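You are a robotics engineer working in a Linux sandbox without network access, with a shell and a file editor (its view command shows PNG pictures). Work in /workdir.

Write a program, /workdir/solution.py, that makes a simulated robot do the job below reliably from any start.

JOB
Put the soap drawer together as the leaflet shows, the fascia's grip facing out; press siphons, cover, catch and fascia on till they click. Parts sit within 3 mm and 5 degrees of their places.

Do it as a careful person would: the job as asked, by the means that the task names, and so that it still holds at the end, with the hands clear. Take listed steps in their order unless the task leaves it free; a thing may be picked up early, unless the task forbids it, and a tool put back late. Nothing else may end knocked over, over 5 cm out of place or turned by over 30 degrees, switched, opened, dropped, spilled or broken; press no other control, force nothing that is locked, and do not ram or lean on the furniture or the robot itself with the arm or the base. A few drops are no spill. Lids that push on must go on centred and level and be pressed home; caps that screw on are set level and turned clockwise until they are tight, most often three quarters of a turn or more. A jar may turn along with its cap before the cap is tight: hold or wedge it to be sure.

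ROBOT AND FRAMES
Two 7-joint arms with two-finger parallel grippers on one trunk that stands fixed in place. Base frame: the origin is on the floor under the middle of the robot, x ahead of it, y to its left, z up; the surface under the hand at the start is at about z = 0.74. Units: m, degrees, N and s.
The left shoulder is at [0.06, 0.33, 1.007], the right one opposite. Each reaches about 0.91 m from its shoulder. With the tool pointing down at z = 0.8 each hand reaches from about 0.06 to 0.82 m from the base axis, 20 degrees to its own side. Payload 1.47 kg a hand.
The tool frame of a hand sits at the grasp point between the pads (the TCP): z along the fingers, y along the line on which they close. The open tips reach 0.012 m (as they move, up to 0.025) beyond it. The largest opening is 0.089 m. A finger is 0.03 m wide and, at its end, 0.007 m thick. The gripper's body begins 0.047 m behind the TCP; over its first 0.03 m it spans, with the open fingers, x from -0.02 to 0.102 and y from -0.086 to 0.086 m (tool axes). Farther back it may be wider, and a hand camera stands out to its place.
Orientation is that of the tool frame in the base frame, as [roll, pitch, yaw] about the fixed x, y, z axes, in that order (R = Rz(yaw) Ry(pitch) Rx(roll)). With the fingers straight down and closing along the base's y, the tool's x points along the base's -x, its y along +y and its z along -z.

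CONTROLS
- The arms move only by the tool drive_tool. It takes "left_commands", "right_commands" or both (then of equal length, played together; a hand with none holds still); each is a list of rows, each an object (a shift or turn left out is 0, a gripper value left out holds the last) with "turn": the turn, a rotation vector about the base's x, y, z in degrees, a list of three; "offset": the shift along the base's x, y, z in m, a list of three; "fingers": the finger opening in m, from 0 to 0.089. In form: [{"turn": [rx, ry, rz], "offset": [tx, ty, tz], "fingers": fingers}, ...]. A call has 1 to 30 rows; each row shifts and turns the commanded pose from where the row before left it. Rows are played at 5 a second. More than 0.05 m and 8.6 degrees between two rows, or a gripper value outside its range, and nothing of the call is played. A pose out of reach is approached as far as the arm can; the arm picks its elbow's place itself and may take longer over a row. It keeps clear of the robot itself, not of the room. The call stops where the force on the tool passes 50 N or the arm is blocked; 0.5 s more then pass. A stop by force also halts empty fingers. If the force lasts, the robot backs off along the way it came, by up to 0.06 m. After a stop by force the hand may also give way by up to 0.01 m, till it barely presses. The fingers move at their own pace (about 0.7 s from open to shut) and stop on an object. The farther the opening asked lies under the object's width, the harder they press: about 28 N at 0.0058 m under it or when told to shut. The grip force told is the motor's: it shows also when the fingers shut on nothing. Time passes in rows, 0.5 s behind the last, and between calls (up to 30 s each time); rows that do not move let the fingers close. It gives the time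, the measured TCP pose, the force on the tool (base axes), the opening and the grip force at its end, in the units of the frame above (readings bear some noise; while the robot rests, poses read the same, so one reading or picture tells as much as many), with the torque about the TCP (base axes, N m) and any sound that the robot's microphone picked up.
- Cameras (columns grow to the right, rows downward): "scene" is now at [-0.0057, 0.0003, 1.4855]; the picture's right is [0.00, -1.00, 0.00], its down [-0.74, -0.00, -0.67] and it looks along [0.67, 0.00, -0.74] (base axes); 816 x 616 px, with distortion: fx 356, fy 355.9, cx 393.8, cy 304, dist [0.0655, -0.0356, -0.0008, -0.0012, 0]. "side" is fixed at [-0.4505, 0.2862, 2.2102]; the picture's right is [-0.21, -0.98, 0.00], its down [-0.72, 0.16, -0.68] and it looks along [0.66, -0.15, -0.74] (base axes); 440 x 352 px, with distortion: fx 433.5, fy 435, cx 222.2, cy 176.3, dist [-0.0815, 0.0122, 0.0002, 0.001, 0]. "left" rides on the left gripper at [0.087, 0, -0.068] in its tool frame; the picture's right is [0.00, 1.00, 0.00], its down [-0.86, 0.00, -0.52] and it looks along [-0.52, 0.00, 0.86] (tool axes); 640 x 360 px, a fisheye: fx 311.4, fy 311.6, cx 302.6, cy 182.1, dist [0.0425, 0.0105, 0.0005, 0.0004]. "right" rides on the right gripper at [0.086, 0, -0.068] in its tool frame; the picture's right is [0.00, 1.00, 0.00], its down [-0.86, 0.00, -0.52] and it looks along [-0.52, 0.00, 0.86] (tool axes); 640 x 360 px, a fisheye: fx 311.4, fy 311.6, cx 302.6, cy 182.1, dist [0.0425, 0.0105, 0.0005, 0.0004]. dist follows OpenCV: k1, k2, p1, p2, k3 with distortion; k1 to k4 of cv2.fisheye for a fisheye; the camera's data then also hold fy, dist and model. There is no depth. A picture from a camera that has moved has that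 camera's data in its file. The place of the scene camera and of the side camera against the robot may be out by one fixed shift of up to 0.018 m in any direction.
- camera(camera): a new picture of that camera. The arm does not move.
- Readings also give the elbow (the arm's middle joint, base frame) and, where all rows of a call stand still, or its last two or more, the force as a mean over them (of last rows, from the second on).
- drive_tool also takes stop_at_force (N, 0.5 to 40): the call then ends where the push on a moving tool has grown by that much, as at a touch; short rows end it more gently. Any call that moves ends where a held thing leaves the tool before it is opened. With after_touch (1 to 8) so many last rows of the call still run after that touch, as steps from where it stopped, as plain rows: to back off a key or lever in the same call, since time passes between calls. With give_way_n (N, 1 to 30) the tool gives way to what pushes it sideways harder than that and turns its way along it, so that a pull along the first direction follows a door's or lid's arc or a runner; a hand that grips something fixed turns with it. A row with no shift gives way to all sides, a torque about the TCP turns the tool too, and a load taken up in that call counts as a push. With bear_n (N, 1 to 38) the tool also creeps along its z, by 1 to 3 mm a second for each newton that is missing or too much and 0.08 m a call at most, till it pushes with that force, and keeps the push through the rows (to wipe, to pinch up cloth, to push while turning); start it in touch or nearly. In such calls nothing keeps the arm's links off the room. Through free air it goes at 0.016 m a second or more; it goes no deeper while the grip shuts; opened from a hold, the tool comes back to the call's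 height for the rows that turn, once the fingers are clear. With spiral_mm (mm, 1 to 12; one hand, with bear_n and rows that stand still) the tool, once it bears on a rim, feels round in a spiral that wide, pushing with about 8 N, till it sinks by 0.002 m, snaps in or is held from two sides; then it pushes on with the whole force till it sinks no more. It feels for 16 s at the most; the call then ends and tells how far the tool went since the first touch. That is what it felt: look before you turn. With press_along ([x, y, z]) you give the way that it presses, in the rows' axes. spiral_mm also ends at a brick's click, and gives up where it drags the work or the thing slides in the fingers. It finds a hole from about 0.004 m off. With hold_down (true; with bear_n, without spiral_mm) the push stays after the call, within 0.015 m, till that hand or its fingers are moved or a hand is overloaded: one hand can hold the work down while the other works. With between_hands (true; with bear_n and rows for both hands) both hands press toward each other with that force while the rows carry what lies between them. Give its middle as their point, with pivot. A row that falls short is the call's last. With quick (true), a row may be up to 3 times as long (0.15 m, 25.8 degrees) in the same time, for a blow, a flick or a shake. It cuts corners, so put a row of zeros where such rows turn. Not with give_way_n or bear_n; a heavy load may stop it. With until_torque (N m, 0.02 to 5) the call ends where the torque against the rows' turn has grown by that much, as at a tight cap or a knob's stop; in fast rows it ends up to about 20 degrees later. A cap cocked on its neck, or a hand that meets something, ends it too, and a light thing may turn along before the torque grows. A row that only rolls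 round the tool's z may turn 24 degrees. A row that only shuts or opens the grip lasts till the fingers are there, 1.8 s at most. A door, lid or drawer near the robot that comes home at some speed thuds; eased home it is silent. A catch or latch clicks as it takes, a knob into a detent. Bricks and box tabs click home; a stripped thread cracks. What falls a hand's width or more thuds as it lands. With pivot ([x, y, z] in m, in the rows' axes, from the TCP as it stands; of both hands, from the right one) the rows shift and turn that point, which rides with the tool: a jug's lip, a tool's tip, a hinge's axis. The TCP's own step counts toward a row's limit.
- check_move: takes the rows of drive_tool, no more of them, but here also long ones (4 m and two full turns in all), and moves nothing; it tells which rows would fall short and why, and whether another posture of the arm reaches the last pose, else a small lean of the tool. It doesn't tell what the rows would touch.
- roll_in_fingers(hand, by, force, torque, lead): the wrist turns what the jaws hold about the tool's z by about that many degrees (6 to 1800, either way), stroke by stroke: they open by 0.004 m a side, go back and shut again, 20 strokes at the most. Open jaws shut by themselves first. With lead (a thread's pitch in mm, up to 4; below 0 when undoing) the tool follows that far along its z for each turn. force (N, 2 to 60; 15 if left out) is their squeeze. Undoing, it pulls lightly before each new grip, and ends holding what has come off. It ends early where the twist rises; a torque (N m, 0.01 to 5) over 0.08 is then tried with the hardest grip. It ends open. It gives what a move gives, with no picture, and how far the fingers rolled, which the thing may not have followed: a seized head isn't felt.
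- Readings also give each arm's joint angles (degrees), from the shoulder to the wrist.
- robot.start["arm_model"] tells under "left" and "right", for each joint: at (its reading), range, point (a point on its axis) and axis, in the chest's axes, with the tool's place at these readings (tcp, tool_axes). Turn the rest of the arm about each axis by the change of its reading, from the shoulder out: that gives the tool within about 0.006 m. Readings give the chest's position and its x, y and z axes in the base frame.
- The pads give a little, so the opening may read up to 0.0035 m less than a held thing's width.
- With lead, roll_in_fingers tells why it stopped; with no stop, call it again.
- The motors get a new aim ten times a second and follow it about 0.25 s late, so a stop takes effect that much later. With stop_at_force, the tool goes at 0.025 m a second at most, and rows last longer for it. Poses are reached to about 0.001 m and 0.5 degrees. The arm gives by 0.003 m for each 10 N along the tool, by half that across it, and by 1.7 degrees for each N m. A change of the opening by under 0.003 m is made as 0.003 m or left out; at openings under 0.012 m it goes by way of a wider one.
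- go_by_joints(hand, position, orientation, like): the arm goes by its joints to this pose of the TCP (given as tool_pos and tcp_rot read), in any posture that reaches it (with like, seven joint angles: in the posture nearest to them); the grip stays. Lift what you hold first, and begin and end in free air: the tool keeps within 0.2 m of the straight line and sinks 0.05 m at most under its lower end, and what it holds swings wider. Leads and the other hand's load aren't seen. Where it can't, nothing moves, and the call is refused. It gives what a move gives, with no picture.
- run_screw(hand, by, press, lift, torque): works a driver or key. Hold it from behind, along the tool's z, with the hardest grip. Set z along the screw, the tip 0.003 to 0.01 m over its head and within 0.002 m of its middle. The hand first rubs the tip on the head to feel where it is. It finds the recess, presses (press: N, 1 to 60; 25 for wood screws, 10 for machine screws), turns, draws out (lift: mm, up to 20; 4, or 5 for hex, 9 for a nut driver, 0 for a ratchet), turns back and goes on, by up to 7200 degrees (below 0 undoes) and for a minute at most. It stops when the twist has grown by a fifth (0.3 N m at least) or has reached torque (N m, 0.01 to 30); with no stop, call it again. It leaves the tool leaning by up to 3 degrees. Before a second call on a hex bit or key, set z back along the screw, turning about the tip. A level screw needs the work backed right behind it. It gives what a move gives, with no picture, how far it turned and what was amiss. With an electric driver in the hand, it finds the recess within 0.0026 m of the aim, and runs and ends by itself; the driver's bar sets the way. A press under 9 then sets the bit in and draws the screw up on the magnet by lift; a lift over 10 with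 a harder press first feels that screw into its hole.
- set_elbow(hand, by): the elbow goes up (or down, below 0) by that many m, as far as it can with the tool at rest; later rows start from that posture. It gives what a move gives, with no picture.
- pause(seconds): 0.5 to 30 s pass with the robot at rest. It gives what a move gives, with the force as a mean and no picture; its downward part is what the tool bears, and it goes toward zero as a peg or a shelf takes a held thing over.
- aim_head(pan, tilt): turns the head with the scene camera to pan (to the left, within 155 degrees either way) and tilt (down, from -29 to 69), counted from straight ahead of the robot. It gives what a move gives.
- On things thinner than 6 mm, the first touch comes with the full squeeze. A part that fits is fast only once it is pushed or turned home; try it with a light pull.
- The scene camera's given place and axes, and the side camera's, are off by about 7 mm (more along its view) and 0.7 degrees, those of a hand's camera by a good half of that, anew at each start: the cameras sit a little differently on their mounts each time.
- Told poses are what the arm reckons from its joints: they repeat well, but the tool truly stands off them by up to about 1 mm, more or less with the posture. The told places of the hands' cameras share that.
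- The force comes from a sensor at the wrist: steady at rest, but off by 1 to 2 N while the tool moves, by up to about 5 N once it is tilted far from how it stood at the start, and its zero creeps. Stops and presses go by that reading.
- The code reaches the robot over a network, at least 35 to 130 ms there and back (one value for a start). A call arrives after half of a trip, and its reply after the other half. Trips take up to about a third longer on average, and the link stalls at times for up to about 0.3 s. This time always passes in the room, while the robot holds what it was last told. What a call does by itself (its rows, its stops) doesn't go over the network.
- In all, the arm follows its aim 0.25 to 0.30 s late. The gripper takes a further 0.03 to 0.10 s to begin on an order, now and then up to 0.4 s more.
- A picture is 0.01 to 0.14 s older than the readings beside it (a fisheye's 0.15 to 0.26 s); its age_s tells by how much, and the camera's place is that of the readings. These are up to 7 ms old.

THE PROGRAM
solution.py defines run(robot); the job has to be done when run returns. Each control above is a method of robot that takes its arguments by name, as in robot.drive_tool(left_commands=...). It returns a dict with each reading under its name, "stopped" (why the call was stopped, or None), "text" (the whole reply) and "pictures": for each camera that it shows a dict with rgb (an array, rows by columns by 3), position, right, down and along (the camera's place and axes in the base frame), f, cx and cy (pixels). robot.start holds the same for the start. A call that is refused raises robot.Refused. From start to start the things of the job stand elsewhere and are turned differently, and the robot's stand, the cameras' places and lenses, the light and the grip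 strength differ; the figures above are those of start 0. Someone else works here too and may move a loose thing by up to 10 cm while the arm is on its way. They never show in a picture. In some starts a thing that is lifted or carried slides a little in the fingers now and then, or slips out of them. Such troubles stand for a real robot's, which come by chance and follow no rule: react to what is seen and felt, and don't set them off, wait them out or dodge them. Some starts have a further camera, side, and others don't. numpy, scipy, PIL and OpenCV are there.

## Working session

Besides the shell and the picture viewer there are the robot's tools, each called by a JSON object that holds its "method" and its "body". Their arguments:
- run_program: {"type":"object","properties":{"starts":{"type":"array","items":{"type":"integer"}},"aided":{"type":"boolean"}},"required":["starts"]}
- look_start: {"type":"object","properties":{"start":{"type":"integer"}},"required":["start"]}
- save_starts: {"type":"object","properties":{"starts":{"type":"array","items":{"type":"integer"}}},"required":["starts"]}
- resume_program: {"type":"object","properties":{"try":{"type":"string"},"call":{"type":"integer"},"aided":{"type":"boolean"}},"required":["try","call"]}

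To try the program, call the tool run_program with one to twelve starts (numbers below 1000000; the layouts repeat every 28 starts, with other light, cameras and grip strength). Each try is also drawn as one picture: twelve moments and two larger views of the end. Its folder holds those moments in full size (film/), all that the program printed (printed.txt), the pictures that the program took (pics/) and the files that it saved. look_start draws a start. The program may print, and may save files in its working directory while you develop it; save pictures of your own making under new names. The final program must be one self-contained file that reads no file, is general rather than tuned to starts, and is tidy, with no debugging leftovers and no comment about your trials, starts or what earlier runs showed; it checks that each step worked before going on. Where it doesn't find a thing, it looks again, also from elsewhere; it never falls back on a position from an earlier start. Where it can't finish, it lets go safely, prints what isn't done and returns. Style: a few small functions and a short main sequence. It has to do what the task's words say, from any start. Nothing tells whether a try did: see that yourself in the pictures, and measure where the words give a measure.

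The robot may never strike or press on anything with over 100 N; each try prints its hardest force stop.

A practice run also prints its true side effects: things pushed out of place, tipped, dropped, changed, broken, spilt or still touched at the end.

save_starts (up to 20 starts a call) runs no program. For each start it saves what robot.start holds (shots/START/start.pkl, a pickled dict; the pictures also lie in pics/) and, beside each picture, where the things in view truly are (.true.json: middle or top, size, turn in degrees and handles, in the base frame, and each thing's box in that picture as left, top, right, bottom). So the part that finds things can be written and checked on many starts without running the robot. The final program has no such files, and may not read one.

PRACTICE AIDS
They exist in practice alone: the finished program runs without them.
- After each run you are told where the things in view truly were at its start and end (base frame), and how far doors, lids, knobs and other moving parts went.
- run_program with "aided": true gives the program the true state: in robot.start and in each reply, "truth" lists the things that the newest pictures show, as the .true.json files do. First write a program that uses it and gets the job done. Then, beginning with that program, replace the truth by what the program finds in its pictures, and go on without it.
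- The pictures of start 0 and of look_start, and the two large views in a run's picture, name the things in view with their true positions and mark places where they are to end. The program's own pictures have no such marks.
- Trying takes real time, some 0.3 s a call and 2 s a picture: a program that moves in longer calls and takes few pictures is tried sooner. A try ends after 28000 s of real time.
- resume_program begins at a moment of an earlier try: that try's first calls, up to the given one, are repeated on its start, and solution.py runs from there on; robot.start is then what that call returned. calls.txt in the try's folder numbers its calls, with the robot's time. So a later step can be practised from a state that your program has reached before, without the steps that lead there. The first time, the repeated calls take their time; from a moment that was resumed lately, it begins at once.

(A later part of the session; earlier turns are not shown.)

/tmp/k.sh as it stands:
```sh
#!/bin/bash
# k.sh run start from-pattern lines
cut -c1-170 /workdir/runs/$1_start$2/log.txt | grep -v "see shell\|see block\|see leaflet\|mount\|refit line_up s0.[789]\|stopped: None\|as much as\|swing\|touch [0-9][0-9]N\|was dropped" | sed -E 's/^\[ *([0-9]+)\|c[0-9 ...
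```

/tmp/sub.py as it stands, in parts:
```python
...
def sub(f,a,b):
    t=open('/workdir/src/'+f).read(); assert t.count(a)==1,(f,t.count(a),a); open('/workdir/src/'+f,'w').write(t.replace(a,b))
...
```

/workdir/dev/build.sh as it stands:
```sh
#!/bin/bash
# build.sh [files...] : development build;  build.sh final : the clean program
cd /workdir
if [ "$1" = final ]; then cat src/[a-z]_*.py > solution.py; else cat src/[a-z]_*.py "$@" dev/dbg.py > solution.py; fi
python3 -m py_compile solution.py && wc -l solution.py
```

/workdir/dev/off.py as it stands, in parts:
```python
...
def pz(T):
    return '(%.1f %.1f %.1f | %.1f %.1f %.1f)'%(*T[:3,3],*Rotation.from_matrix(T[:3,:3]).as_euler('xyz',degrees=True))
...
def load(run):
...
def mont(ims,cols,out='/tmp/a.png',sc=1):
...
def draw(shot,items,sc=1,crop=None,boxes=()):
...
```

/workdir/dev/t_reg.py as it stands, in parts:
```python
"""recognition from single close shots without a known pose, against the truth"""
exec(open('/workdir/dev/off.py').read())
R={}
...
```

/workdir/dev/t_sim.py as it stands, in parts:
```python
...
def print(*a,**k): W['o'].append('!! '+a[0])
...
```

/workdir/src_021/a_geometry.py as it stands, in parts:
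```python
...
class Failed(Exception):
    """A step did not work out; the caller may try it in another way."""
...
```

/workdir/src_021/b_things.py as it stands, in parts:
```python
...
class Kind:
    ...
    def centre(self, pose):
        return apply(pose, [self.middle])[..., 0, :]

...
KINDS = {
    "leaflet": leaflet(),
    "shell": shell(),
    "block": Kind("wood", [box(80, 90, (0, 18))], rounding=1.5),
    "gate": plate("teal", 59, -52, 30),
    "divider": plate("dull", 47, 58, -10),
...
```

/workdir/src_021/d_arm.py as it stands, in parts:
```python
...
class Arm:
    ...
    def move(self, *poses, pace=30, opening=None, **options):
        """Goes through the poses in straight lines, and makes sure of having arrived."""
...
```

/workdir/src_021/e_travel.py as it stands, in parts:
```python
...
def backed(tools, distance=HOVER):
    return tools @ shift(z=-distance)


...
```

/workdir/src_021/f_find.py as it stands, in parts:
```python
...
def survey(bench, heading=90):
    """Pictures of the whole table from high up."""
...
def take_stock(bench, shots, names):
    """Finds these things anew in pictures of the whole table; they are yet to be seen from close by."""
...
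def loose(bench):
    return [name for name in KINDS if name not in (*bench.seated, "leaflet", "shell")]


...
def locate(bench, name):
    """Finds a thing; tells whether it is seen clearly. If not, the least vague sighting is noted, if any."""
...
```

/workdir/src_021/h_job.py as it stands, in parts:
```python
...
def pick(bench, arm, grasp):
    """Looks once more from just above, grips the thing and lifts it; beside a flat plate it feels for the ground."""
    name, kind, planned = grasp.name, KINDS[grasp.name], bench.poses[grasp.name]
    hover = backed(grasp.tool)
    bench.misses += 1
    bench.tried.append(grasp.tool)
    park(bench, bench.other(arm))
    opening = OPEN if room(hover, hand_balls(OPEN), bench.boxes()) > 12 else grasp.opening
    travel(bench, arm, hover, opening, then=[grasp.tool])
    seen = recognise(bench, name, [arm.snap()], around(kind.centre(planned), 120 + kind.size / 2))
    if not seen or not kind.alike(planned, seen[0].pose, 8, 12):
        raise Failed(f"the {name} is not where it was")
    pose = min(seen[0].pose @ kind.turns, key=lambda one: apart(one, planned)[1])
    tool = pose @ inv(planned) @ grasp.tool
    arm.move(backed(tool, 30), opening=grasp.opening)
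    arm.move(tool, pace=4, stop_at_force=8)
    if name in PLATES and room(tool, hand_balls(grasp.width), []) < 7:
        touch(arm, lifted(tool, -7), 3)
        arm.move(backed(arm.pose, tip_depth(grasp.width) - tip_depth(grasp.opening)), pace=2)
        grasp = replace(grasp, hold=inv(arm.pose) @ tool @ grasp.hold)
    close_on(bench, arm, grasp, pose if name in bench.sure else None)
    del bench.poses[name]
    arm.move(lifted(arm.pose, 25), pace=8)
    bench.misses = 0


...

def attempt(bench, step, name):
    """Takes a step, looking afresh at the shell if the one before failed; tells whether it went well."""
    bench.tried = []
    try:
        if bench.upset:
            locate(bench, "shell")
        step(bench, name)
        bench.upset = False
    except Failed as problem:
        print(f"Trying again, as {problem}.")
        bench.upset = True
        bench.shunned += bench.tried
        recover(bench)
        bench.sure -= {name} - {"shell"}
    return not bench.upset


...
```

```bash
cd /workdir; cat dev/dbg.py | head -75 | cut -c1-190; head -c 1500 runs/021_start150/replies.txt
```

```text
# ---- development wrapper
import pickle as _pk, time as _tm, traceback as _tb, inspect as _in
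np.set_printoptions(precision=1,suppress=True,linewidth=170)
_LOG=[]; _T0=_tm.time(); _STATE={'calls':0}; _OUT=[]
_TN={'shell':'soap drawer shell','gate':'liquid gate','divider':'prewash divider','cover':'softener cover','catch':'release catch','fascia':'drawer fascia','block':'slotted block'}
def dbg(*a):
    b=_STATE.get('bench'); r=b.arms[0].readings if b else {}
    line=' '.join(['[%3.0f|c%d|p%d]'%(r.get('clock',0),_STATE['calls'],len(_LOG)-1)]+[('%.2f'%x if isinstance(x,(float,np.floating)) else str(x)) for x in a])
    with open('log.txt','a') as f: f.write(line+'\n')
def pz(T):
    return '(%.1f %.1f %.1f | %.1f %.1f %.1f)'%(*T[:3,3],*Rotation.from_matrix(T[:3,:3]).as_euler('zyx',degrees=True)[::-1])
def _lean(T): return np.degrees(np.arccos(min(1,-T[2,2])))
def _show(m): return m and '%s c%.1f lean %.0f>%.0f w%.0f g%.1f at(%.0f,%.0f)'%(m.arm.side[0],m.cost,_lean(m.grasp.tool),_lean(m.target@inv(m.grasp.hold)),m.grasp.width,m.grasp.cost,*m.targe
def _truth(name):
    for o in _STATE.get('truth') or []:
        if o['name']==_TN.get(name,name): return 'true(%.0f %.0f %.0f y%.0f t%.0f)'%(*(np.array(o['centre'])*1000-(0,0,740)),o['yaw'],o['tilt'])
    return ''
def _wrap(name,before=None,after=None,owner=None):
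    f=getattr(owner,name) if owner else globals().get(name)
    if f is None: return
    def g(*a,**k):
        s=before(*a,**k) if before else None
        r=f(*a,**k)
        if after: after(r,s,*a,**k)
        return r
    setattr(owner,name,g) if owner else globals().__setitem__(name,g)
def _bench(r,s,self,robot): _STATE['bench']=self
_wrap('__init__',after=_bench,owner=Bench)
def _shot(r,s,self,arm,picture):
    b=_STATE['bench']; self.index=len(_LOG)
    tag=[f.function for f in _in.stack(0)[1:12] if f.function not in('g','_shot','snap','__init__','look')][0]
    _LOG.append(dict(tag=tag,cam=arm.side,pic=picture,mount=arm.mount.copy(),table=arm.table,colour=arm.table_colour,poses=dict(b.poses),seated=dict(b.seated),
        held=arm.held and (arm.held.name,arm.held.hold.copy()),truth=arm.readings.get('truth'),state={k:v for k,v in arm.readings.items() if k not in('pictures','arm_model','text','truth')})
_wrap('__init__',after=_shot,owner=Shot)
def _call(r,s,self,control,**k):
    _STATE['calls']+=1
    if r.get('truth'): _STATE['truth']=r['truth']
    with open('replies.txt','a') as f: f.write('#%d %s %s %s\n%s\n'%(_STATE['calls'],self.side,control,{a:(b if 'commands' not in a else len(b)) for a,b in k.items()},r['text']))
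    snd=[l for l in r['text'].splitlines() if 'sound' in l or 'heard' in l or 'microphone' in l]
    if r.get('stopped') and 'as much as was asked' not in r['stopped'] or snd: dbg('   ',self.side,control,'stopped:',str(r.get('stopped'))[:110],snd or '')
_wrap('call',after=_call,owner=Arm)
def _cf(r,s,self,poses):
    _STATE['calls']+=1
    if not r: dbg('    cannot follow',self.side,pz(poses[-1]),self.joints)
_wrap('can_follow',after=_cf,owner=Arm)
def _upd(r,s,bench,name,shots,area,anyhow=False):
    dbg('  see'+' ANY'*bool(anyhow),name,' | '.join('s%.2f/%.2f t%.0f'%(o.support,o.score,np.degrees(np.arccos(np.clip(o.pose[2,2],-1,1)))) for o in r[:4]),r and '(%.1f %.1f %.0f) y%.0f'%(*K
_wrap('update',after=_upd)
_wrap('fit_mount',after=lambda r,s,bench,arm,shots,rough: dbg('mount',arm.side,r,len(shots),pz(arm.mount),'table %.2f'%arm.table,pz(bench.poses['shell']),'sup',_STATE['support']))
def _fit(r,s,*a): _STATE['support']=r[1]
_wrap('fit',after=_fit)
def _hold(r,s,arm,shot):
    k=KINDS[arm.held.name]; c=k.centre(arm.pose@r); tl=np.degrees(np.arccos(min(1,(arm.pose@r)[2,2]))); _STATE['hold']=r
    dbg('  hold',arm.held.name,'w%.1f'%arm.opening,'s',_STATE['sup'],'d',k.centre(r)-k.centre(arm.held.hold),difference(arm.held.hold,r)[1],'est(%.0f %.0f %.0f t%.0f)'%(*c,tl),_truth(arm.hel
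_wrap('seen_hold',after=_hold)
def _ref(r,s,kind,shots,pose,boxes,spread=None,*a):
    _STATE['sup']=r[1]
    f=_in.stack(0)[2].function
    if f in('line_up','sits','hand_over'): dbg('  refit',f,'s%.2f'%r[1],*difference(pose,r[0]))
    elif f=='seen_hold' and r[1]<0.25: dbg('  poor hold s%.2f'%r[1])
_wrap('refine',after=_ref)
_wrap('line_up',after=lambda r,s,b,arm,seat,h: _STATE.__setitem__('goal',b.poses['shell']@seat@inv(r)))
_wrap('sits',after=lambda r,s,b,n: dbg('SITS',n,r,_truth(n),_truth('shell')))
def _touch(r,s,arm,goal,force,*a):
    if r or force>7: dbg('  touch %.0fN'%force,r,'z %.1f'%arm.pose[2,3],'from goal %s'%(arm.pose[:3,3]-_STATE['goal'][:3,3]) if 'goal' in _STATE and norm(arm.pose[:2,3]-_STATE['goal'][:2,3])
_wrap('touch',after=_touch)
_wrap('tip_out',before=lambda b,arm,g,way: dbg('TIP',arm.side,pz(g.tool),pz(way[0]),pz(way[-1])))
_wrap('locate',after=lambda r,s,b,n: r or dbg('LOCATE failed',n,n in b.poses,_truth(n)))
_wrap('survey',before=lambda b,h=90: dbg('SURVEY',h))
_wrap('swing',before=lambda self,*a: dbg('  swing',self.side,self.joints),owner=Arm)
_wrap('press_on_top',after=lambda r,*a: dbg('TOP PRESS',r))
_wrap('carry_out',before=lambda b,m: dbg('MOVE',m.grasp.name,_show(m)))
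_wrap('insert',before=lambda b,m: dbg('INSERT',m.grasp.name,_show(m)),after=lambda r,s,b,m: (_STATE.get('truth') and m.arm.snap(),dbg('DONE',m.grasp.name,'DOUBT'*(m.grasp.name in b.doubtful)
#2 right drive_tool {'right_commands': 26}
clock: 6.0
left_tool_pos: [0.332, 0.624, 0.995]
left_tcp_rot: [-179.9, -0.1, 179.9]
left_wrist_force: [0.0, 0.0, 0.0]
left_mean force: [0.07, 0.08, -0.03]
left_ft_torque: [0.0, -0.02, 0.0]
left_width: 0.0888
left_grip_force: 0.0
left_joint angles: [-18.8, -15.8, -25.8, 127.0, -7.4, 67.6, 139.0]
left_elbow: [0.02, 0.34, 1.3019]
right_tool_pos: [0.4199, -0.5898, 0.9806]
right_tcp_rot: [-179.9, 0.1, -0.2]
right_wrist_force: [0.2, 0.1, -0.4]
right_mean force: [-0.09, -0.12, -0.21]
right_ft_torque: [-0.02, 0.03, 0.0]
right_width: 0.0888
right_grip_force: 0.0
right_joint angles: [-12.2, -5.7, -22.8, 120.5, -2.4, 64.9, -33.7]
right_elbow: [0.0739, -0.354, 1.303]
right joints allow a turn about the tool's z of: [210.0, -140.0]
chest position: [0.0, 0.0, 1.0071]
chest axes: [[1.0, 0.0, 0.0], [0.0, 1.0, 0.0], [0.0, 0.0, 1.0]]
head pan, tilt: [8.4, 54.8]
#4 left drive_tool {'left_commands': 30}
clock: 12.7
left_tool_pos: [0.5738, 0.2928, 1.0453]
left_tcp_rot: [170.7, -5.5, -12.0]
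left_wrist_force: [0.1, 0.1, -0.2]
left_ft_torque: [-0.02, -0.01, -0.01]
left_width: 0.0888
left_grip_force: 0.0
left_joint angles: [10.1, 4.0, -10.7, 100.6, 11.5, 72.5, -16.3]
left_elbow: [0.1329, 0.327, 1.2959]
right_tool_pos: [0.4199, -0.5897, 0.9806]
right_tcp_rot: [-179.9, 0.1, -0.1]
right_wrist_force: [0.3, 0.2, -0.4]
right_ft_torque: [-0.03, 0.05, 0.0]
right_width: 0.0888
right_grip_force: 0.1
right_joint angles: [-12.2, -5.7, -22.8, 120.5, -2.4, 64.9, -33.8]
ri
```

```bash
cd /workdir; python3 - <<'EOF'
import re
t=open('runs/021_start150/replies.txt').read()
blocks=re.split(r'^#(?=\d+ )',t,flags=re.M)[1:]
for b in blocks:
    n=int(b.split()[0])
    if n in (*range(130,137),150,151,152,180,181,182,309,310,311,312,368,369,370,511,512,513):
        L=b.splitlines()
        g=lambda k:[l.split(': ',1)[1] for l in L if l.startswith(k)]
        print(L[0][:75],*g('left_tool_pos'),*g('left_tcp_rot'),*g('left_wrist_force'),*g('left_width'),*g('left_ft_torque'))
EOF
```

```text
130 left drive_tool {'left_commands': 8, 'stop_at_force': 8} [0.5316, 0.285, 0.7681] [-180.0, 14.8, 103.1] [0.0, 0.2, 0.3] 0.0496 [-0.04, -0.01, -0.01]
131 left drive_tool {'left_commands': 7, 'stop_at_force': 3} [0.5318, 0.2852, 0.765] [-180.0, 14.8, 103.1] [0.1, 0.4, 0.5] 0.0496 [-0.04, 0.03, -0.02]
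132 left drive_tool {'left_commands': 2} [0.5317, 0.2863, 0.7673] [179.9, 14.8, 103.1] [0.1, 0.1, 0.4] 0.0496 [0.0, 0.0, -0.02]
133 left drive_tool {'left_commands': 1} [0.532, 0.2863, 0.7674] [-179.9, 14.9, 102.7] [0.7, 0.0, 2.4] 0.028 [-0.03, -0.05, -0.02]
134 left drive_tool {'left_commands': 4} [0.5315, 0.2861, 0.7919] [-179.8, 14.8, 102.8] [0.1, 0.3, -0.1] 0.028 [-0.04, -0.01, -0.01]
136 left drive_tool {'left_commands': 8} [0.545, 0.295, 0.8022] [179.9, 15.0, 60.5] [0.3, 0.2, 0.2] 0.028 [-0.02, 0.03, -0.03]
150 left camera {'camera': 'left'}
151 left drive_tool {'left_commands': 3} [0.5623, 0.3194, 0.7875] [-179.9, -58.2, -120.6] [1.3, 0.8, 8.0] 0.0504 [0.01, 0.19, -0.04]
152 left drive_tool {'left_commands': 9, 'stop_at_force': 8} [0.5628, 0.319, 0.7884] [-180.0, -58.1, -120.5] [0.8, 1.3, 3.8] 0.0504 [0.02, 0.07, -0.04]
180 left pause {'seconds': 0.5} [0.5705, 0.3375, 0.7962] [179.6, -58.1, -120.0] [0.4, 0.4, 0.5] 0.0883 [0.0, 0.0, -0.05]
181 left camera {'camera': 'left'}
182 left drive_tool {'left_commands': 3} [0.5632, 0.319, 0.7886] [179.9, -58.0, -120.7] [1.1, 0.7, 11.2] 0.0508 [0.07, 0.32, -0.11]
309 left camera {'camera': 'left'}
310 left drive_tool {'left_commands': 3} [0.5485, 0.3002, 0.7978] [-179.8, 14.8, 59.4] [0.3, 0.2, 0.6] 0.05 [-0.01, 0.02, -0.03]
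311 left drive_tool {'left_commands': 8, 'stop_at_force': 8} [0.5488, 0.2977, 0.7901] [-179.7, 14.8, 60.0] [-0.2, 0.7, 2.2] 0.05 [0.04, 0.05, -0.03]
312 left drive_tool {'left_commands': 1} [0.548, 0.2978, 0.7899] [-180.0, 15.2, 59.9] [0.1, 0.3, 0.5] 0.0601 [-0.04, -0.02, -0.02]
368 left camera {'camera': 'left'}
369 left drive_tool {'left_commands': 3} [0.556, 0.2856, 0.7982] [179.8, -15.0, -117.9] [0.2, 0.6, 0.8] 0.05 [-0.06, 0.0, -0.02]
370 left drive_tool {'left_commands': 8, 'stop_at_force': 8} [0.5559, 0.2835, 0.7902] [179.6, -14.9, -117.9] [0.5, 1.2, 2.6] 0.05 [0.03, 0.01, -0.05]
511 left camera {'camera': 'left'}
512 left drive_tool {'left_commands': 3} [0.5907, 0.3234, 0.7943] [-179.9, 34.8, 66.6] [0.2, 1.0, 0.7] 0.0496 [-0.07, 0.0, -0.02]
513 left drive_tool {'left_commands': 8, 'stop_at_force': 8} [0.5902, 0.3204, 0.7915] [179.8, 35.0, 66.4] [0.2, 0.3, 2.1] 0.05 [-0.06, 0.05, -0.01]
```

```bash
cd /workdir/dev; python3 - <<'EOF'
exec(open('/workdir/dev/off.py').read())
S=load('020_start150'.replace('020','021'))
ims=[]
for i in (22,24,51,61):
    s=S[i]; print(i,s.tag,pz(s.log['poses']['divider']))
    ims.append(draw(s,[(KINDS['divider'],s.log['poses']['divider'])],1))
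mont(ims,2,sc=1.2)
EOF
```

```text
22 pick (545.7 222.9 3.0 | 90.0 0.0 -167.1)
24 pick (513.4 239.1 3.0 | 90.0 0.0 149.7)
51 pick (513.4 239.0 3.0 | 90.0 0.0 149.6)
61 pick (522.9 223.8 3.0 | 90.0 0.0 151.9)
```

View /tmp/a.png

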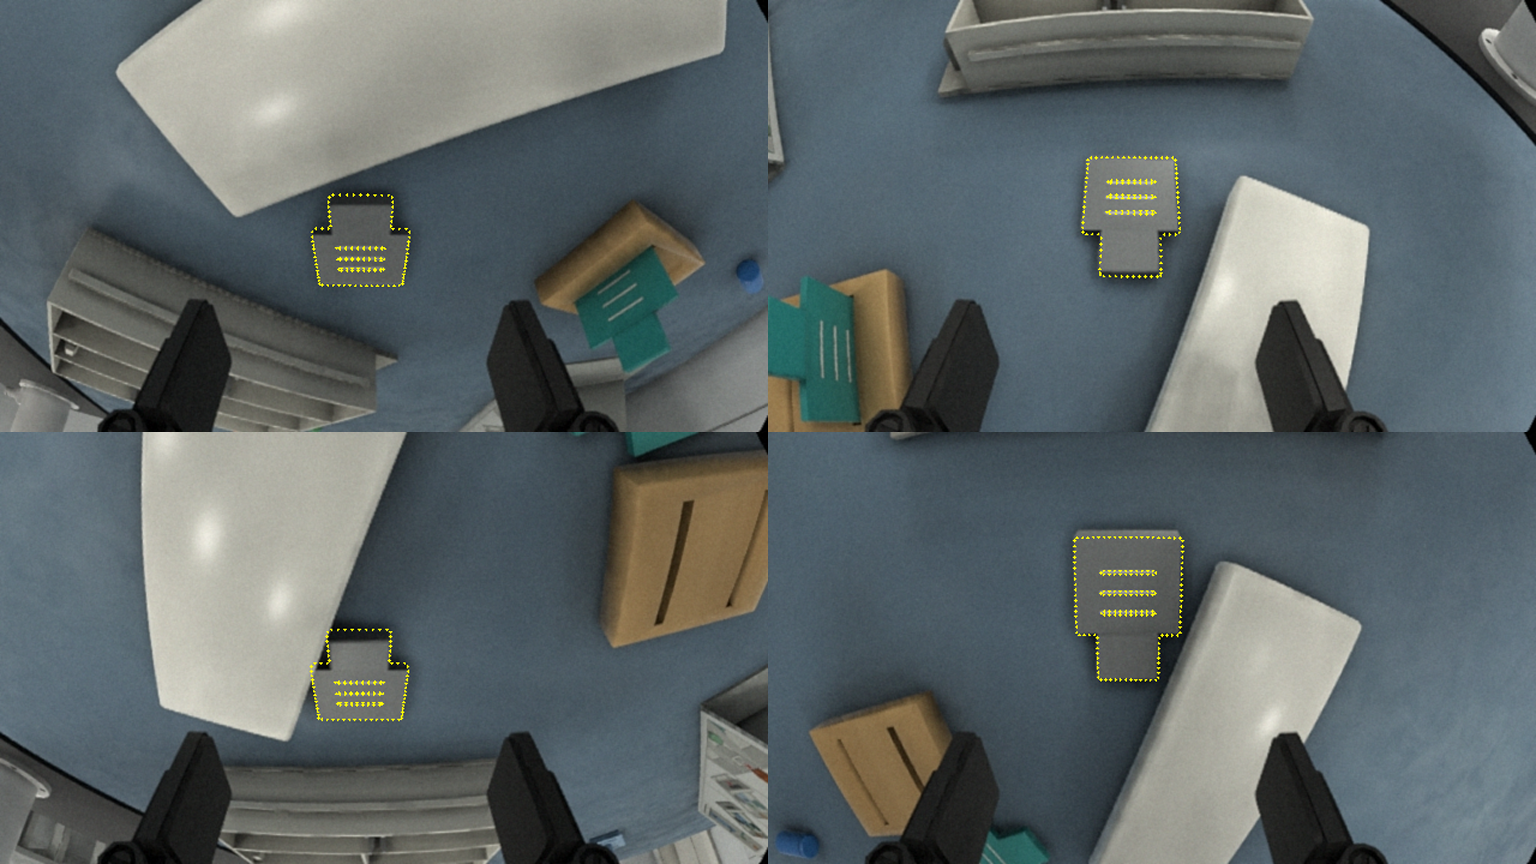

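```bash
cd /workdir/dev; grep -n "see fascia\|SURVEY" ../runs/021_start150/log.txt | cut -c1-170; python3 - <<'EOF'
exec(open('/workdir/dev/off.py').read())
S=load('021_start150'); last=None
for i,s in enumerate(S):
    tr=[o for o in s.log['truth'] or [] if o['name']=='drawer fascia']
    if tr:
        c=(np.array(tr[0]['centre'])*1000).round()
        if last is None or norm(c-last)>3:
            print(i,s.tag,s.log['state']['clock'],c,tr[0]['yaw'], 'belief',KINDS['fascia'].centre(s.log['poses']['fascia']).round() if 'fascia' in s.log['poses'] else None); last=c
EOF
```

```text
1:[  0|c0|p-1] SURVEY 90
21:[ 89|c56|p11]   see fascia s0.95/0.95 t87 (474.3 396.4 13) y33 sure true(475 398 11 y33 t87)
0 survey 17.2 [475. 398. 751.] 33.0 belief None
21 inspect 270.4 [533. 374. 751.] 38.0 belief [474. 396.  13.]
25 inspect 333.5 [533. 367. 751.] 40.0 belief [474. 396.  13.]
30 inspect 387.5 [535. 355. 751.] 41.0 belief [474. 396.  13.]
57 inspect 725.2 [540. 344. 751.] 42.0 belief [474. 396.  13.]
68 inspect 850.6 [539. 337. 751.] 42.0 belief [474. 396.  13.]
94 inspect 1134.2 [541. 325. 751.] 41.0 belief [474. 396.  13.]
98 inspect 1174.3 [529. 336. 751.] 34.0 belief [474. 396.  13.]
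105 inspect 1249.0 [525. 343. 751.] 32.0 belief [474. 396.  13.]
116 inspect 1363.0 [521. 355. 751.] 33.0 belief [474. 396.  13.]
121 inspect 1416.1 [519. 364. 751.] 36.0 belief [474. 396.  13.]
```

```bash
cd /workdir; cat > /tmp/e2.py <<'EOF'
exec(open('/tmp/sub.py').read())
sub('h_job.py','''    arm.move(backed(tool, 30), opening=grasp.opening)
''','''    arm.move(backed(tool, 30), opening=grasp.opening, stop_at_force=12)
''')
sub('h_job.py','''def attempt(bench, step, name):
    """Takes a step, looking afresh at the shell if the one before failed; tells whether it went well."""
    bench.tried = []
    try:
        if bench.upset:
            locate(bench, "shell")
''','''def look_again(bench, name):
    """Finds the shell anew; after a pick that came to nothing, also the things that may be in its way."""
    locate(bench, "shell")
    if bench.misses:
        take_stock(bench, survey(bench), [other for other in loose(bench) if other != name])


def attempt(bench, step, name):
    """Takes a step, looking afresh if the one before failed; tells whether it went well."""
    bench.tried = []
    try:
        if bench.upset:
            look_again(bench, name)
''')
EOF
python3 /tmp/e2.py; grep -n "^HOVER" src/*.py; sed -n 48,180p src/e_travel.py
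```

```text
src/e_travel.py:7:HOVER = 55.0
    """The balls that cover the hand and what it holds."""
    if not arm.held:
        return hand_balls(opening)
    points = apply(arm.held.hold, skin(KINDS[arm.held.name].bulk, 22))
    return np.vstack([hand_balls(arm.opening), np.pad(points, ((0, 0), (0, 1)))])


def arm_boxes(arm):
    """The room that an arm takes up as it stands."""
    links = [one for centre in arm.link_balls(arm.joints[None])[0] for one in bounds(shift(*centre), [box(100, 100, 100)])]
    hand = [box(70, 170, (-85, -30)), box((-62, 105), 100, (-280, -60)), *finger_solids(arm.opening)]
    return links + bounds(arm.pose, hand)


def ease(bench, arm, tools, opening, boxes, ways=()):
    """The cost of each tool pose for the arm: infinite if it is out of reach or in the way of something.

    Each of the ways is a function that gives further poses which have to be fit as well.
    """
    balls = hand_balls(opening)
    balls[balls[:, 3] > 0, 3] += 4
    cost = np.where(room(tools, balls, []) > 0.8, 0.0, np.inf)
    cost[norm(tools[:, :3, 3] - 230 * tools[:, :3, 2] - arm.shoulder, axis=1) > 730] = np.inf
    for poses in (tools, *(way(tools) for way in ways)):
        live = np.flatnonzero(np.isfinite(cost))
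        free = room(poses[live], balls, boxes + WALL) if len(live) else np.zeros(0)
        cost[live] += np.where(free > 0, 0.3 * ramp(free, 12, 0), np.inf)
        live = np.flatnonzero(np.isfinite(cost))
        if len(live):
            joints, strain = arm.postures(poses[live])
            strain[gap(arm.link_balls(joints), boxes + WALL).min(1) < 65] = np.inf
            cost[live] += (strain + abs(joints - arm.joints).max(1) / 500) / (1 + len(ways))
    for pose in bench.shunned:
        distance, angle = apart(tools, pose)
        cost += 2 * ((distance < 40) & (angle < 20))
    return cost


def backed(tools, distance=HOVER):
    return tools @ shift(z=-distance)


def lifted(tools, height=HOVER):
    return shift(z=height) @ tools


def line(a, b, spacing=15):
    """Poses along the straight way from a to b, without a."""
    offset, spin = difference(a, b)
    count = 1 + int(max(norm(offset) / spacing, norm(spin) / 8))
    return [shift(*a[:3, 3] + k / count * offset) @ turn(*k / count * spin) @ shift(*-a[:3, 3]) @ a
            for k in range(1, count + 1)]


def raised(arm, pose, balls, height):
    """The pose lifted till all is that high, and drawn in if the reach asks for it; with its joints."""
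    pose = lifted(pose, max(0, height - room(pose, balls, [])))
    inward = unit((arm.shoulder - pose[:3, 3]) * (1, 1, 0))
    poses = np.array([shift(*pull * inward) @ pose for pull in (0, 20, 50, 100)])
    joints, strain = arm.postures(poses)
    best = np.argmin(strain + (0, 2, 4, 6))
    return (poses[best], joints[best]) if np.isfinite(strain[best]) else (None, None)


def routes(bench, arm, goal, opening, floor):
    """Clear ways to the goal, the lowest first: up, across by the joints, and down."""
    start, balls = arm.pose, load_balls(arm, opening)
    boxes = bench.boxes() + WALL + arm_boxes(bench.other(arm))
    least = min(12, room(start, balls, boxes) - 2, max(0, room(goal, balls, boxes) - 2))
    nearby = norm(goal[:2, 3] - start[:2, 3]) < 90
    for height in [0] * int(nearby) + [floor + more for more in (0, 40, 80, 140, 220)]:
        (first, begin), (last, end) = (raised(arm, pose, balls, height) for pose in (start, goal))
        if first is None or last is None:
            continue
        begin[6] += 360 * np.round((arm.joints[6] - begin[6]) / 360)
        joints = np.linspace(begin, end, 2 + int(abs(end - begin).max() / 15))
        way = [first, *arm.forward(joints)[0][1:-1], last, goal]
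        dense = np.array([pose for a, b in zip([start, *way], way) for pose in line(a, b)])
        if room(dense, balls, boxes).min() > least and gap(arm.link_balls(joints), boxes).min() > 55:
            yield [pose for before, pose in zip([start, *way], way) if max(apart(before, pose)) > 0.01] or [goal]


def home(arm):
    return shift(420, np.copysign(590, arm.shoulder[1]), 240) @ turn(z=180) @ DOWN


def follow(arm, ways, opening=None, then=()):
    """Takes the first of the ways that the arm can go, with the poses after it; tells if there was one."""
    for way in ways:
        if len(way) + len(then) <= 30 and arm.can_follow([*way, *then]):
            arm.move(*way, pace=25 if arm.held else 45, opening=opening)
            return True
    return False


def raise_elbow(arm):
    """Brings the elbow back up; tells whether the arm's posture is as planning takes it to be."""
    if abs(arm.joints[2]) > 35 and arm.joints[1] > 0:
        arm.call("set_elbow", hand=arm.side, by=0.2)
    return abs(arm.joints[2]) < 65 and abs(arm.joints[4]) < 125


def travel(bench, arm, goal, opening=None, floor=85, then=()):
    """Takes the hand to the goal, if need be by way of its home, where it may change its posture."""
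    near = apart(arm.pose, goal)[0] < 30
    if near or raise_elbow(arm) or arm.held:
        if follow(arm, routes(bench, arm, goal, opening or arm.opening, floor), opening, then):
            return
    go_home(bench, arm)
    if not follow(arm, routes(bench, arm, goal, opening or arm.opening, floor), opening, then):
        bench.shunned += [goal, *then]
        raise Failed(f"the {arm.side} hand finds no clear way")


def go_home(bench, arm):
    """Takes the hand to its home; where no straight way leads there, it rises and swings over by the joints."""
    goal = home(arm)
    raise_elbow(arm)
    if not follow(arm, routes(bench, arm, goal, arm.opening, 130)):
        inward = unit((arm.shoulder - arm.pose[:3, 3]) * (1, 1, 0))
        high = lifted(arm.pose, max(0, 220 - room(arm.pose, load_balls(arm, OPEN), [])))
        plumb = shift(*high[:2, 3], 240) @ turn(z=heading_of(high[:3, 1]) - 90) @ DOWN
        ways = ([lifted(arm.pose, 30), shift(*pull * inward) @ pose] for pull in (0, 60, 120, -60) for pose in (plumb, high))
        if not follow(arm, ways):
            raise Failed(f"the {arm.side} hand finds no way home")
    elif raise_elbow(arm):
        return
    arm.swing(goal, arm.postures(goal[None])[0][0])


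def park(bench, arm):
    if apart(arm.pose, home(arm))[0] > 20:
        go_home(bench, arm)
```

```bash
cd /workdir; cat > dev/p_miss.py <<'EOF'


# ---- practice only: the first pick of some parts comes to nothing, to exercise the fresh survey
_MISS = set()
_close_on = close_on
def close_on(bench, arm, grasp, origin):
    if grasp.name in ('blue siphon', 'divider', 'fascia', 'catch') and grasp.name not in _MISS:
        _MISS.add(grasp.name)
        raise Failed(f'the fingers missed the {grasp.name} for practice')
    return _close_on(bench, arm, grasp, origin)
EOF
cd dev; python3 - "[3,17]" q 4 < t_sim.py 2>&1 | tail -4 | cut -c1-200; cd ..; bash dev/build.sh dev/p_miss.py
```

```text
3 | 39s
17 | 75s | DRAG fascia [-169.   18.]
1954 solution.py
```

{"method": "run_program", "body": {"starts": [150,149,146], "aided": true}}

```text
start 150: the program ran to its end; ended at 1145 s after 619 calls; force stops 0; side effects: none; picture: runs/022_start150/film.png
truly, at the start (base frame, m): soap drawer shell middle [0.453, 0.102, 0.766], turned 63.0 degrees; liquid gate middle [0.683, 0.278, 0.778], turned -103.0 degrees; prewash divider middle [0.726, 0.268, 0.778], turned -103.0 degrees; blue siphon middle [0.866, 0.289, 0.75], turned 160.0 degrees; green siphon middle [0.547, -0.082, 0.752], turned 137.0 degrees; softener cover middle [0.66, -0.299, 0.753], turned 7.0 degrees; release catch middle [0.459, -0.206, 0.749], turned 177.0 degrees; drawer fascia middle [0.475, 0.398, 0.751], turned 33.0 degrees
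truly, at the end (base frame, m): soap drawer shell middle [0.457, 0.107, 0.766], turned 63.0 degrees; liquid gate middle [0.396, 0.08, 0.778], turned -117.0 degrees; prewash divider middle [0.482, 0.159, 0.778], turned -117.0 degrees; blue siphon middle [0.496, 0.094, 0.767], turned 58.0 degrees; green siphon middle [0.412, 0.137, 0.767], turned -131.0 degrees; softener cover middle [0.497, 0.094, 0.797], turned 63.0 degrees; release catch middle [0.365, 0.161, 0.791], turned -117.0 degrees; drawer fascia middle [0.557, 0.057, 0.782], turned 63.0 degrees
Trying again, as the fingers missed the blue siphon for practice.
Trying again, as the fingers missed the divider for practice.
Trying again, as the fingers missed the catch for practice.
Trying again, as the fingers missed the fascia for practice.
Trying again, as the fascia slipped out of the fingers.
The soap drawer is together.

start 149: the program ran to its end; ended at 1195 s after 624 calls; force stops 0; side effects: none; picture: runs/022_start149/film.png
truly, at the start (base frame, m): soap drawer shell middle [0.565, 0.086, 0.766], turned -90.0 degrees; liquid gate middle [0.644, 0.421, 0.778], turned -101.0 degrees; prewash divider middle [0.687, 0.413, 0.778], turned -101.0 degrees; blue siphon middle [0.597, 0.289, 0.75], turned -123.0 degrees; green siphon middle [0.65, -0.083, 0.752], turned 176.0 degrees; softener cover middle [0.537, -0.113, 0.753], turned 24.0 degrees; release catch middle [0.441, -0.179, 0.749], turned -73.0 degrees; drawer fascia middle [0.76, 0.168, 0.751], turned 80.0 degrees; slotted block middle [0.665, 0.417, 0.749], turned -11.0 degrees
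truly, at the end (base frame, m): soap drawer shell middle [0.576, 0.083, 0.766], turned -90.0 degrees; liquid gate middle [0.617, 0.135, 0.778], turned -90.0 degrees; prewash divider middle [0.578, 0.025, 0.778], turned -90.0 degrees; blue siphon middle [0.536, 0.076, 0.767], turned 106.0 degrees; green siphon middle [0.63, 0.077, 0.767], turned -69.0 degrees; softener cover middle [0.534, 0.076, 0.797], turned 90.0 degrees; release catch middle [0.683, 0.077, 0.791], turned -90.0 degrees; drawer fascia middle [0.464, 0.082, 0.782], turned -90.0 degrees; slotted block middle [0.666, 0.417, 0.749], turned -11.0 degrees
Trying again, as the fingers missed the blue siphon for practice.
Trying again, as the fingers missed the divider for practice.
Trying again, as the fingers missed the cover.
Trying again, as the fingers missed the catch for practice.
Trying again, as the fingers missed the fascia for practice.
The soap drawer is together.

start 146: the program ran to its end; ended at 1684 s after 873 calls; force stops 0; side effects: none; picture: runs/022_start146/film.png
truly, at the start (base frame, m): soap drawer shell middle [0.628, -0.041, 0.766], turned -96.0 degrees; liquid gate middle [0.598, 0.123, 0.778], turned -66.0 degrees; prewash divider middle [0.638, 0.141, 0.778], turned -66.0 degrees; blue siphon middle [0.412, -0.013, 0.75], turned 147.0 degrees; green siphon middle [0.469, -0.217, 0.752], turned -75.0 degrees; softener cover middle [0.733, -0.24, 0.753], turned 134.0 degrees; release catch middle [0.551, -0.291, 0.749], turned -161.0 degrees; drawer fascia middle [0.857, 0.238, 0.751], turned 137.0 degrees; slotted block middle [0.618, 0.132, 0.749], turned 24.0 degrees
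truly, at the end (base frame, m): soap drawer shell middle [0.413, 0.124, 0.766], turned -96.0 degrees; liquid gate middle [0.461, 0.171, 0.778], turned 84.0 degrees; prewash divider middle [0.409, 0.066, 0.778], turned 84.0 degrees; green siphon middle [0.466, 0.112, 0.767], turned -68.0 degrees; softener cover middle [0.371, 0.122, 0.797], turned 84.0 degrees; release catch middle [0.519, 0.106, 0.791], turned -96.0 degrees; drawer fascia middle [0.302, 0.136, 0.782], turned -96.0 degrees
Trying again, as the fingers missed the blue siphon for practice.
Trying again, as the blue siphon slipped out of the fingers.
Trying again, as the blue siphon slipped out of the fingers.
Trying again, as the fingers missed the divider for practice.
Trying again, as the gate slipped out of the fingers.
Trying again, as the cover is not where it was.
Trying again, as the fingers missed the catch for practice.
Trying again, as the fingers missed the fascia for practice.
The soap drawer is together.
```

```bash
cd /workdir; /tmp/k.sh 022 149 "DONE gate" 30 | grep -v "see green\|see blue\|poor hold" | cut -c1-150 | head -24; cat dev/check_end.py
```

```text
611 p52 DONE gate DOUBT true(614 136 38 y-90 t0) true(572 84 26 y-90 t0)
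614 p53 refit sits s0.56 [0.9 0. 0.1] [-0.1 -1.1 -0.2]
614 p53 SITS gate True true(614 136 38 y-90 t0) true(572 84 26 y-90 t0)
619 p54 see cover s0.57/0.57 t0 (538.4 -113.9 13) y24 sure true(537 -113 13 y24 t0)
619 p54 INSERT cover l c0.5 lean 0>0 w12 g0.0 at(532,77)
632 p55 !! Failed: the fingers missed the cover
646 p57 SURVEY 90
671 p61 see fascia s0.85/0.85 t87 | s0.82/0.82 t87 (759.8 168.6 13) y79 true(760 168 11 y80 t87)
671 p61 see catch s0.80/1.16 t90 (438.6 -179.4 9) y-74 sure true(441 -179 9 y-73 t90)
693 p62 see cover s0.52/0.52 t0 | s0.48/0.48 t180 (477.1 -103.9 13) y-156 sure true(477 -104 13 y24 t0)
706 p63 see cover s0.45/0.75 t0 (478.0 -104.5 13) y-156 sure true(477 -104 13 y24 t0)
706 p63 INSERT cover l c0.4 lean 0>0 w12 g0.0 at(531,77)
727 p65 hold cover w11.9 s 0.35 d [-0. -0. 0.6] [ 0.1 -0.1 -0.1] est(531 77 74 t0) true(532 77 74 y90 t0)
732 p65 touch 5N True z 91.1 from goal [ 1. -0.4 7.5] 
735 p66 hold cover w11.9 s 0.34 d [0.2 0.1 0.3] [ 0.2 0. -0.1] est(532 78 75 t0) true(532 78 75 y91 t0)
741 p66 touch 5N True z 84.7 from goal [-0.8 -0.1 1.4] 
751 p67 DONE cover true(533 77 57 y90 t0) true(574 83 26 y-90 t0)
761 p68 see catch s0.84/1.24 t90 (439.9 -179.4 9) y-74 sure true(441 -179 9 y-73 t90)
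761 p68 MOVE catch l c3.4 lean 28>62 w24 g0.7 at(380,-120)
785 p69 !! Failed: the fingers missed the catch for practice
801 p71 SURVEY 90
827 p75 see fascia s0.81/0.81 t87 | s0.81/0.81 t87 (759.6 168.8 13) y79 true(760 168 11 y80 t87)
839 p76 see catch s0.85/1.26 t90 (440.2 -179.7 9) y-73 sure true(441 -179 9 y-73 t90)
846 p77 see catch s0.76/1.46 t90 (440.2 -179.6 9) y-74 sure true(441 -179 9 y-73 t90)
"""rows: start; shell x y yaw; then name x y z yaw ... (mm)"""
import sys,numpy as np
SEAT={'g':(-52,30,778),'d':(58,-10,778),'b':(6,-52,767),'n':(6,42,767),'c':(6,-53.5,797),'k':(6,95,791),'f':(0,-123,782)}
for line in sys.stdin:
    p=[q.split() for q in line.strip().split(';')]
    if len(p)<2: continue
    x,y,yaw=map(float,p[1]); a=np.radians(yaw); R=np.array([[np.cos(a),-np.sin(a)],[np.sin(a),np.cos(a)]]); o=np.array([x,y])+R@(0,12)
    w=0; wa=0; seen=''
    for n,*v in p[2:]:
        v=list(map(float,v)); l=R.T@(v[:2]-o); e=np.linalg.norm([*(l-SEAT[n][:2]),v[2]-SEAT[n][2]]); w=max(w,e); seen+=n
        if n not in 'bn':
            m=360 if n=='f' else 180; wa=max(wa,abs((v[3]-yaw+m/2)%m-m/2))
    print(p[0][0],'worst %.1f mm %.0f deg'%(w,wa),'unlisted:',''.join(set(SEAT)-set(seen)) or '-')
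```

```bash
cd /workdir; bash dev/build.sh final; python3 -m pyflakes solution.py 2>&1 | head; sed -n 1,32p solution.py; grep -n -i "start [0-9]\|trial\|practice\|debug\|dbg\|truth\|open(" solution.py | head; awk 'length>130' solution.py | wc -l
```

```text
1856 solution.py
python3.13: No module named pyflakes
"""Assemble the soap drawer with two arms and their hand cameras.

Lengths are in mm and angles in degrees. Poses are 4 x 4 matrices in the base
frame, lowered so that the table top is z = 0. A part's own frame has its origin
under its middle and the axes of the shell it is seated in: x across, y to the back.
"""
from collections import Counter
from contextlib import suppress
from dataclasses import dataclass, field, replace
from functools import partial
from itertools import islice, product

import cv2
import numpy as np
from numpy.linalg import inv, norm
from scipy import ndimage
from scipy.spatial import ConvexHull
from scipy.spatial.transform import Rotation


class Failed(Exception):
    """A step did not work out; the caller may try it in another way."""


# ---------------------------------------------------------------- geometry

def twist(v):
    """The pose made of a shift v[:3] and a rotation vector v[3:]; rows of v give several."""
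    v = np.asarray(v, float)
    pose = np.tile(np.eye(4), (*v.shape[:-1], 1, 1))
    pose[..., :3, :3] = Rotation.from_rotvec(v[..., 3:], degrees=True).as_matrix()
    pose[..., :3, 3] = v[..., :3]
1
```

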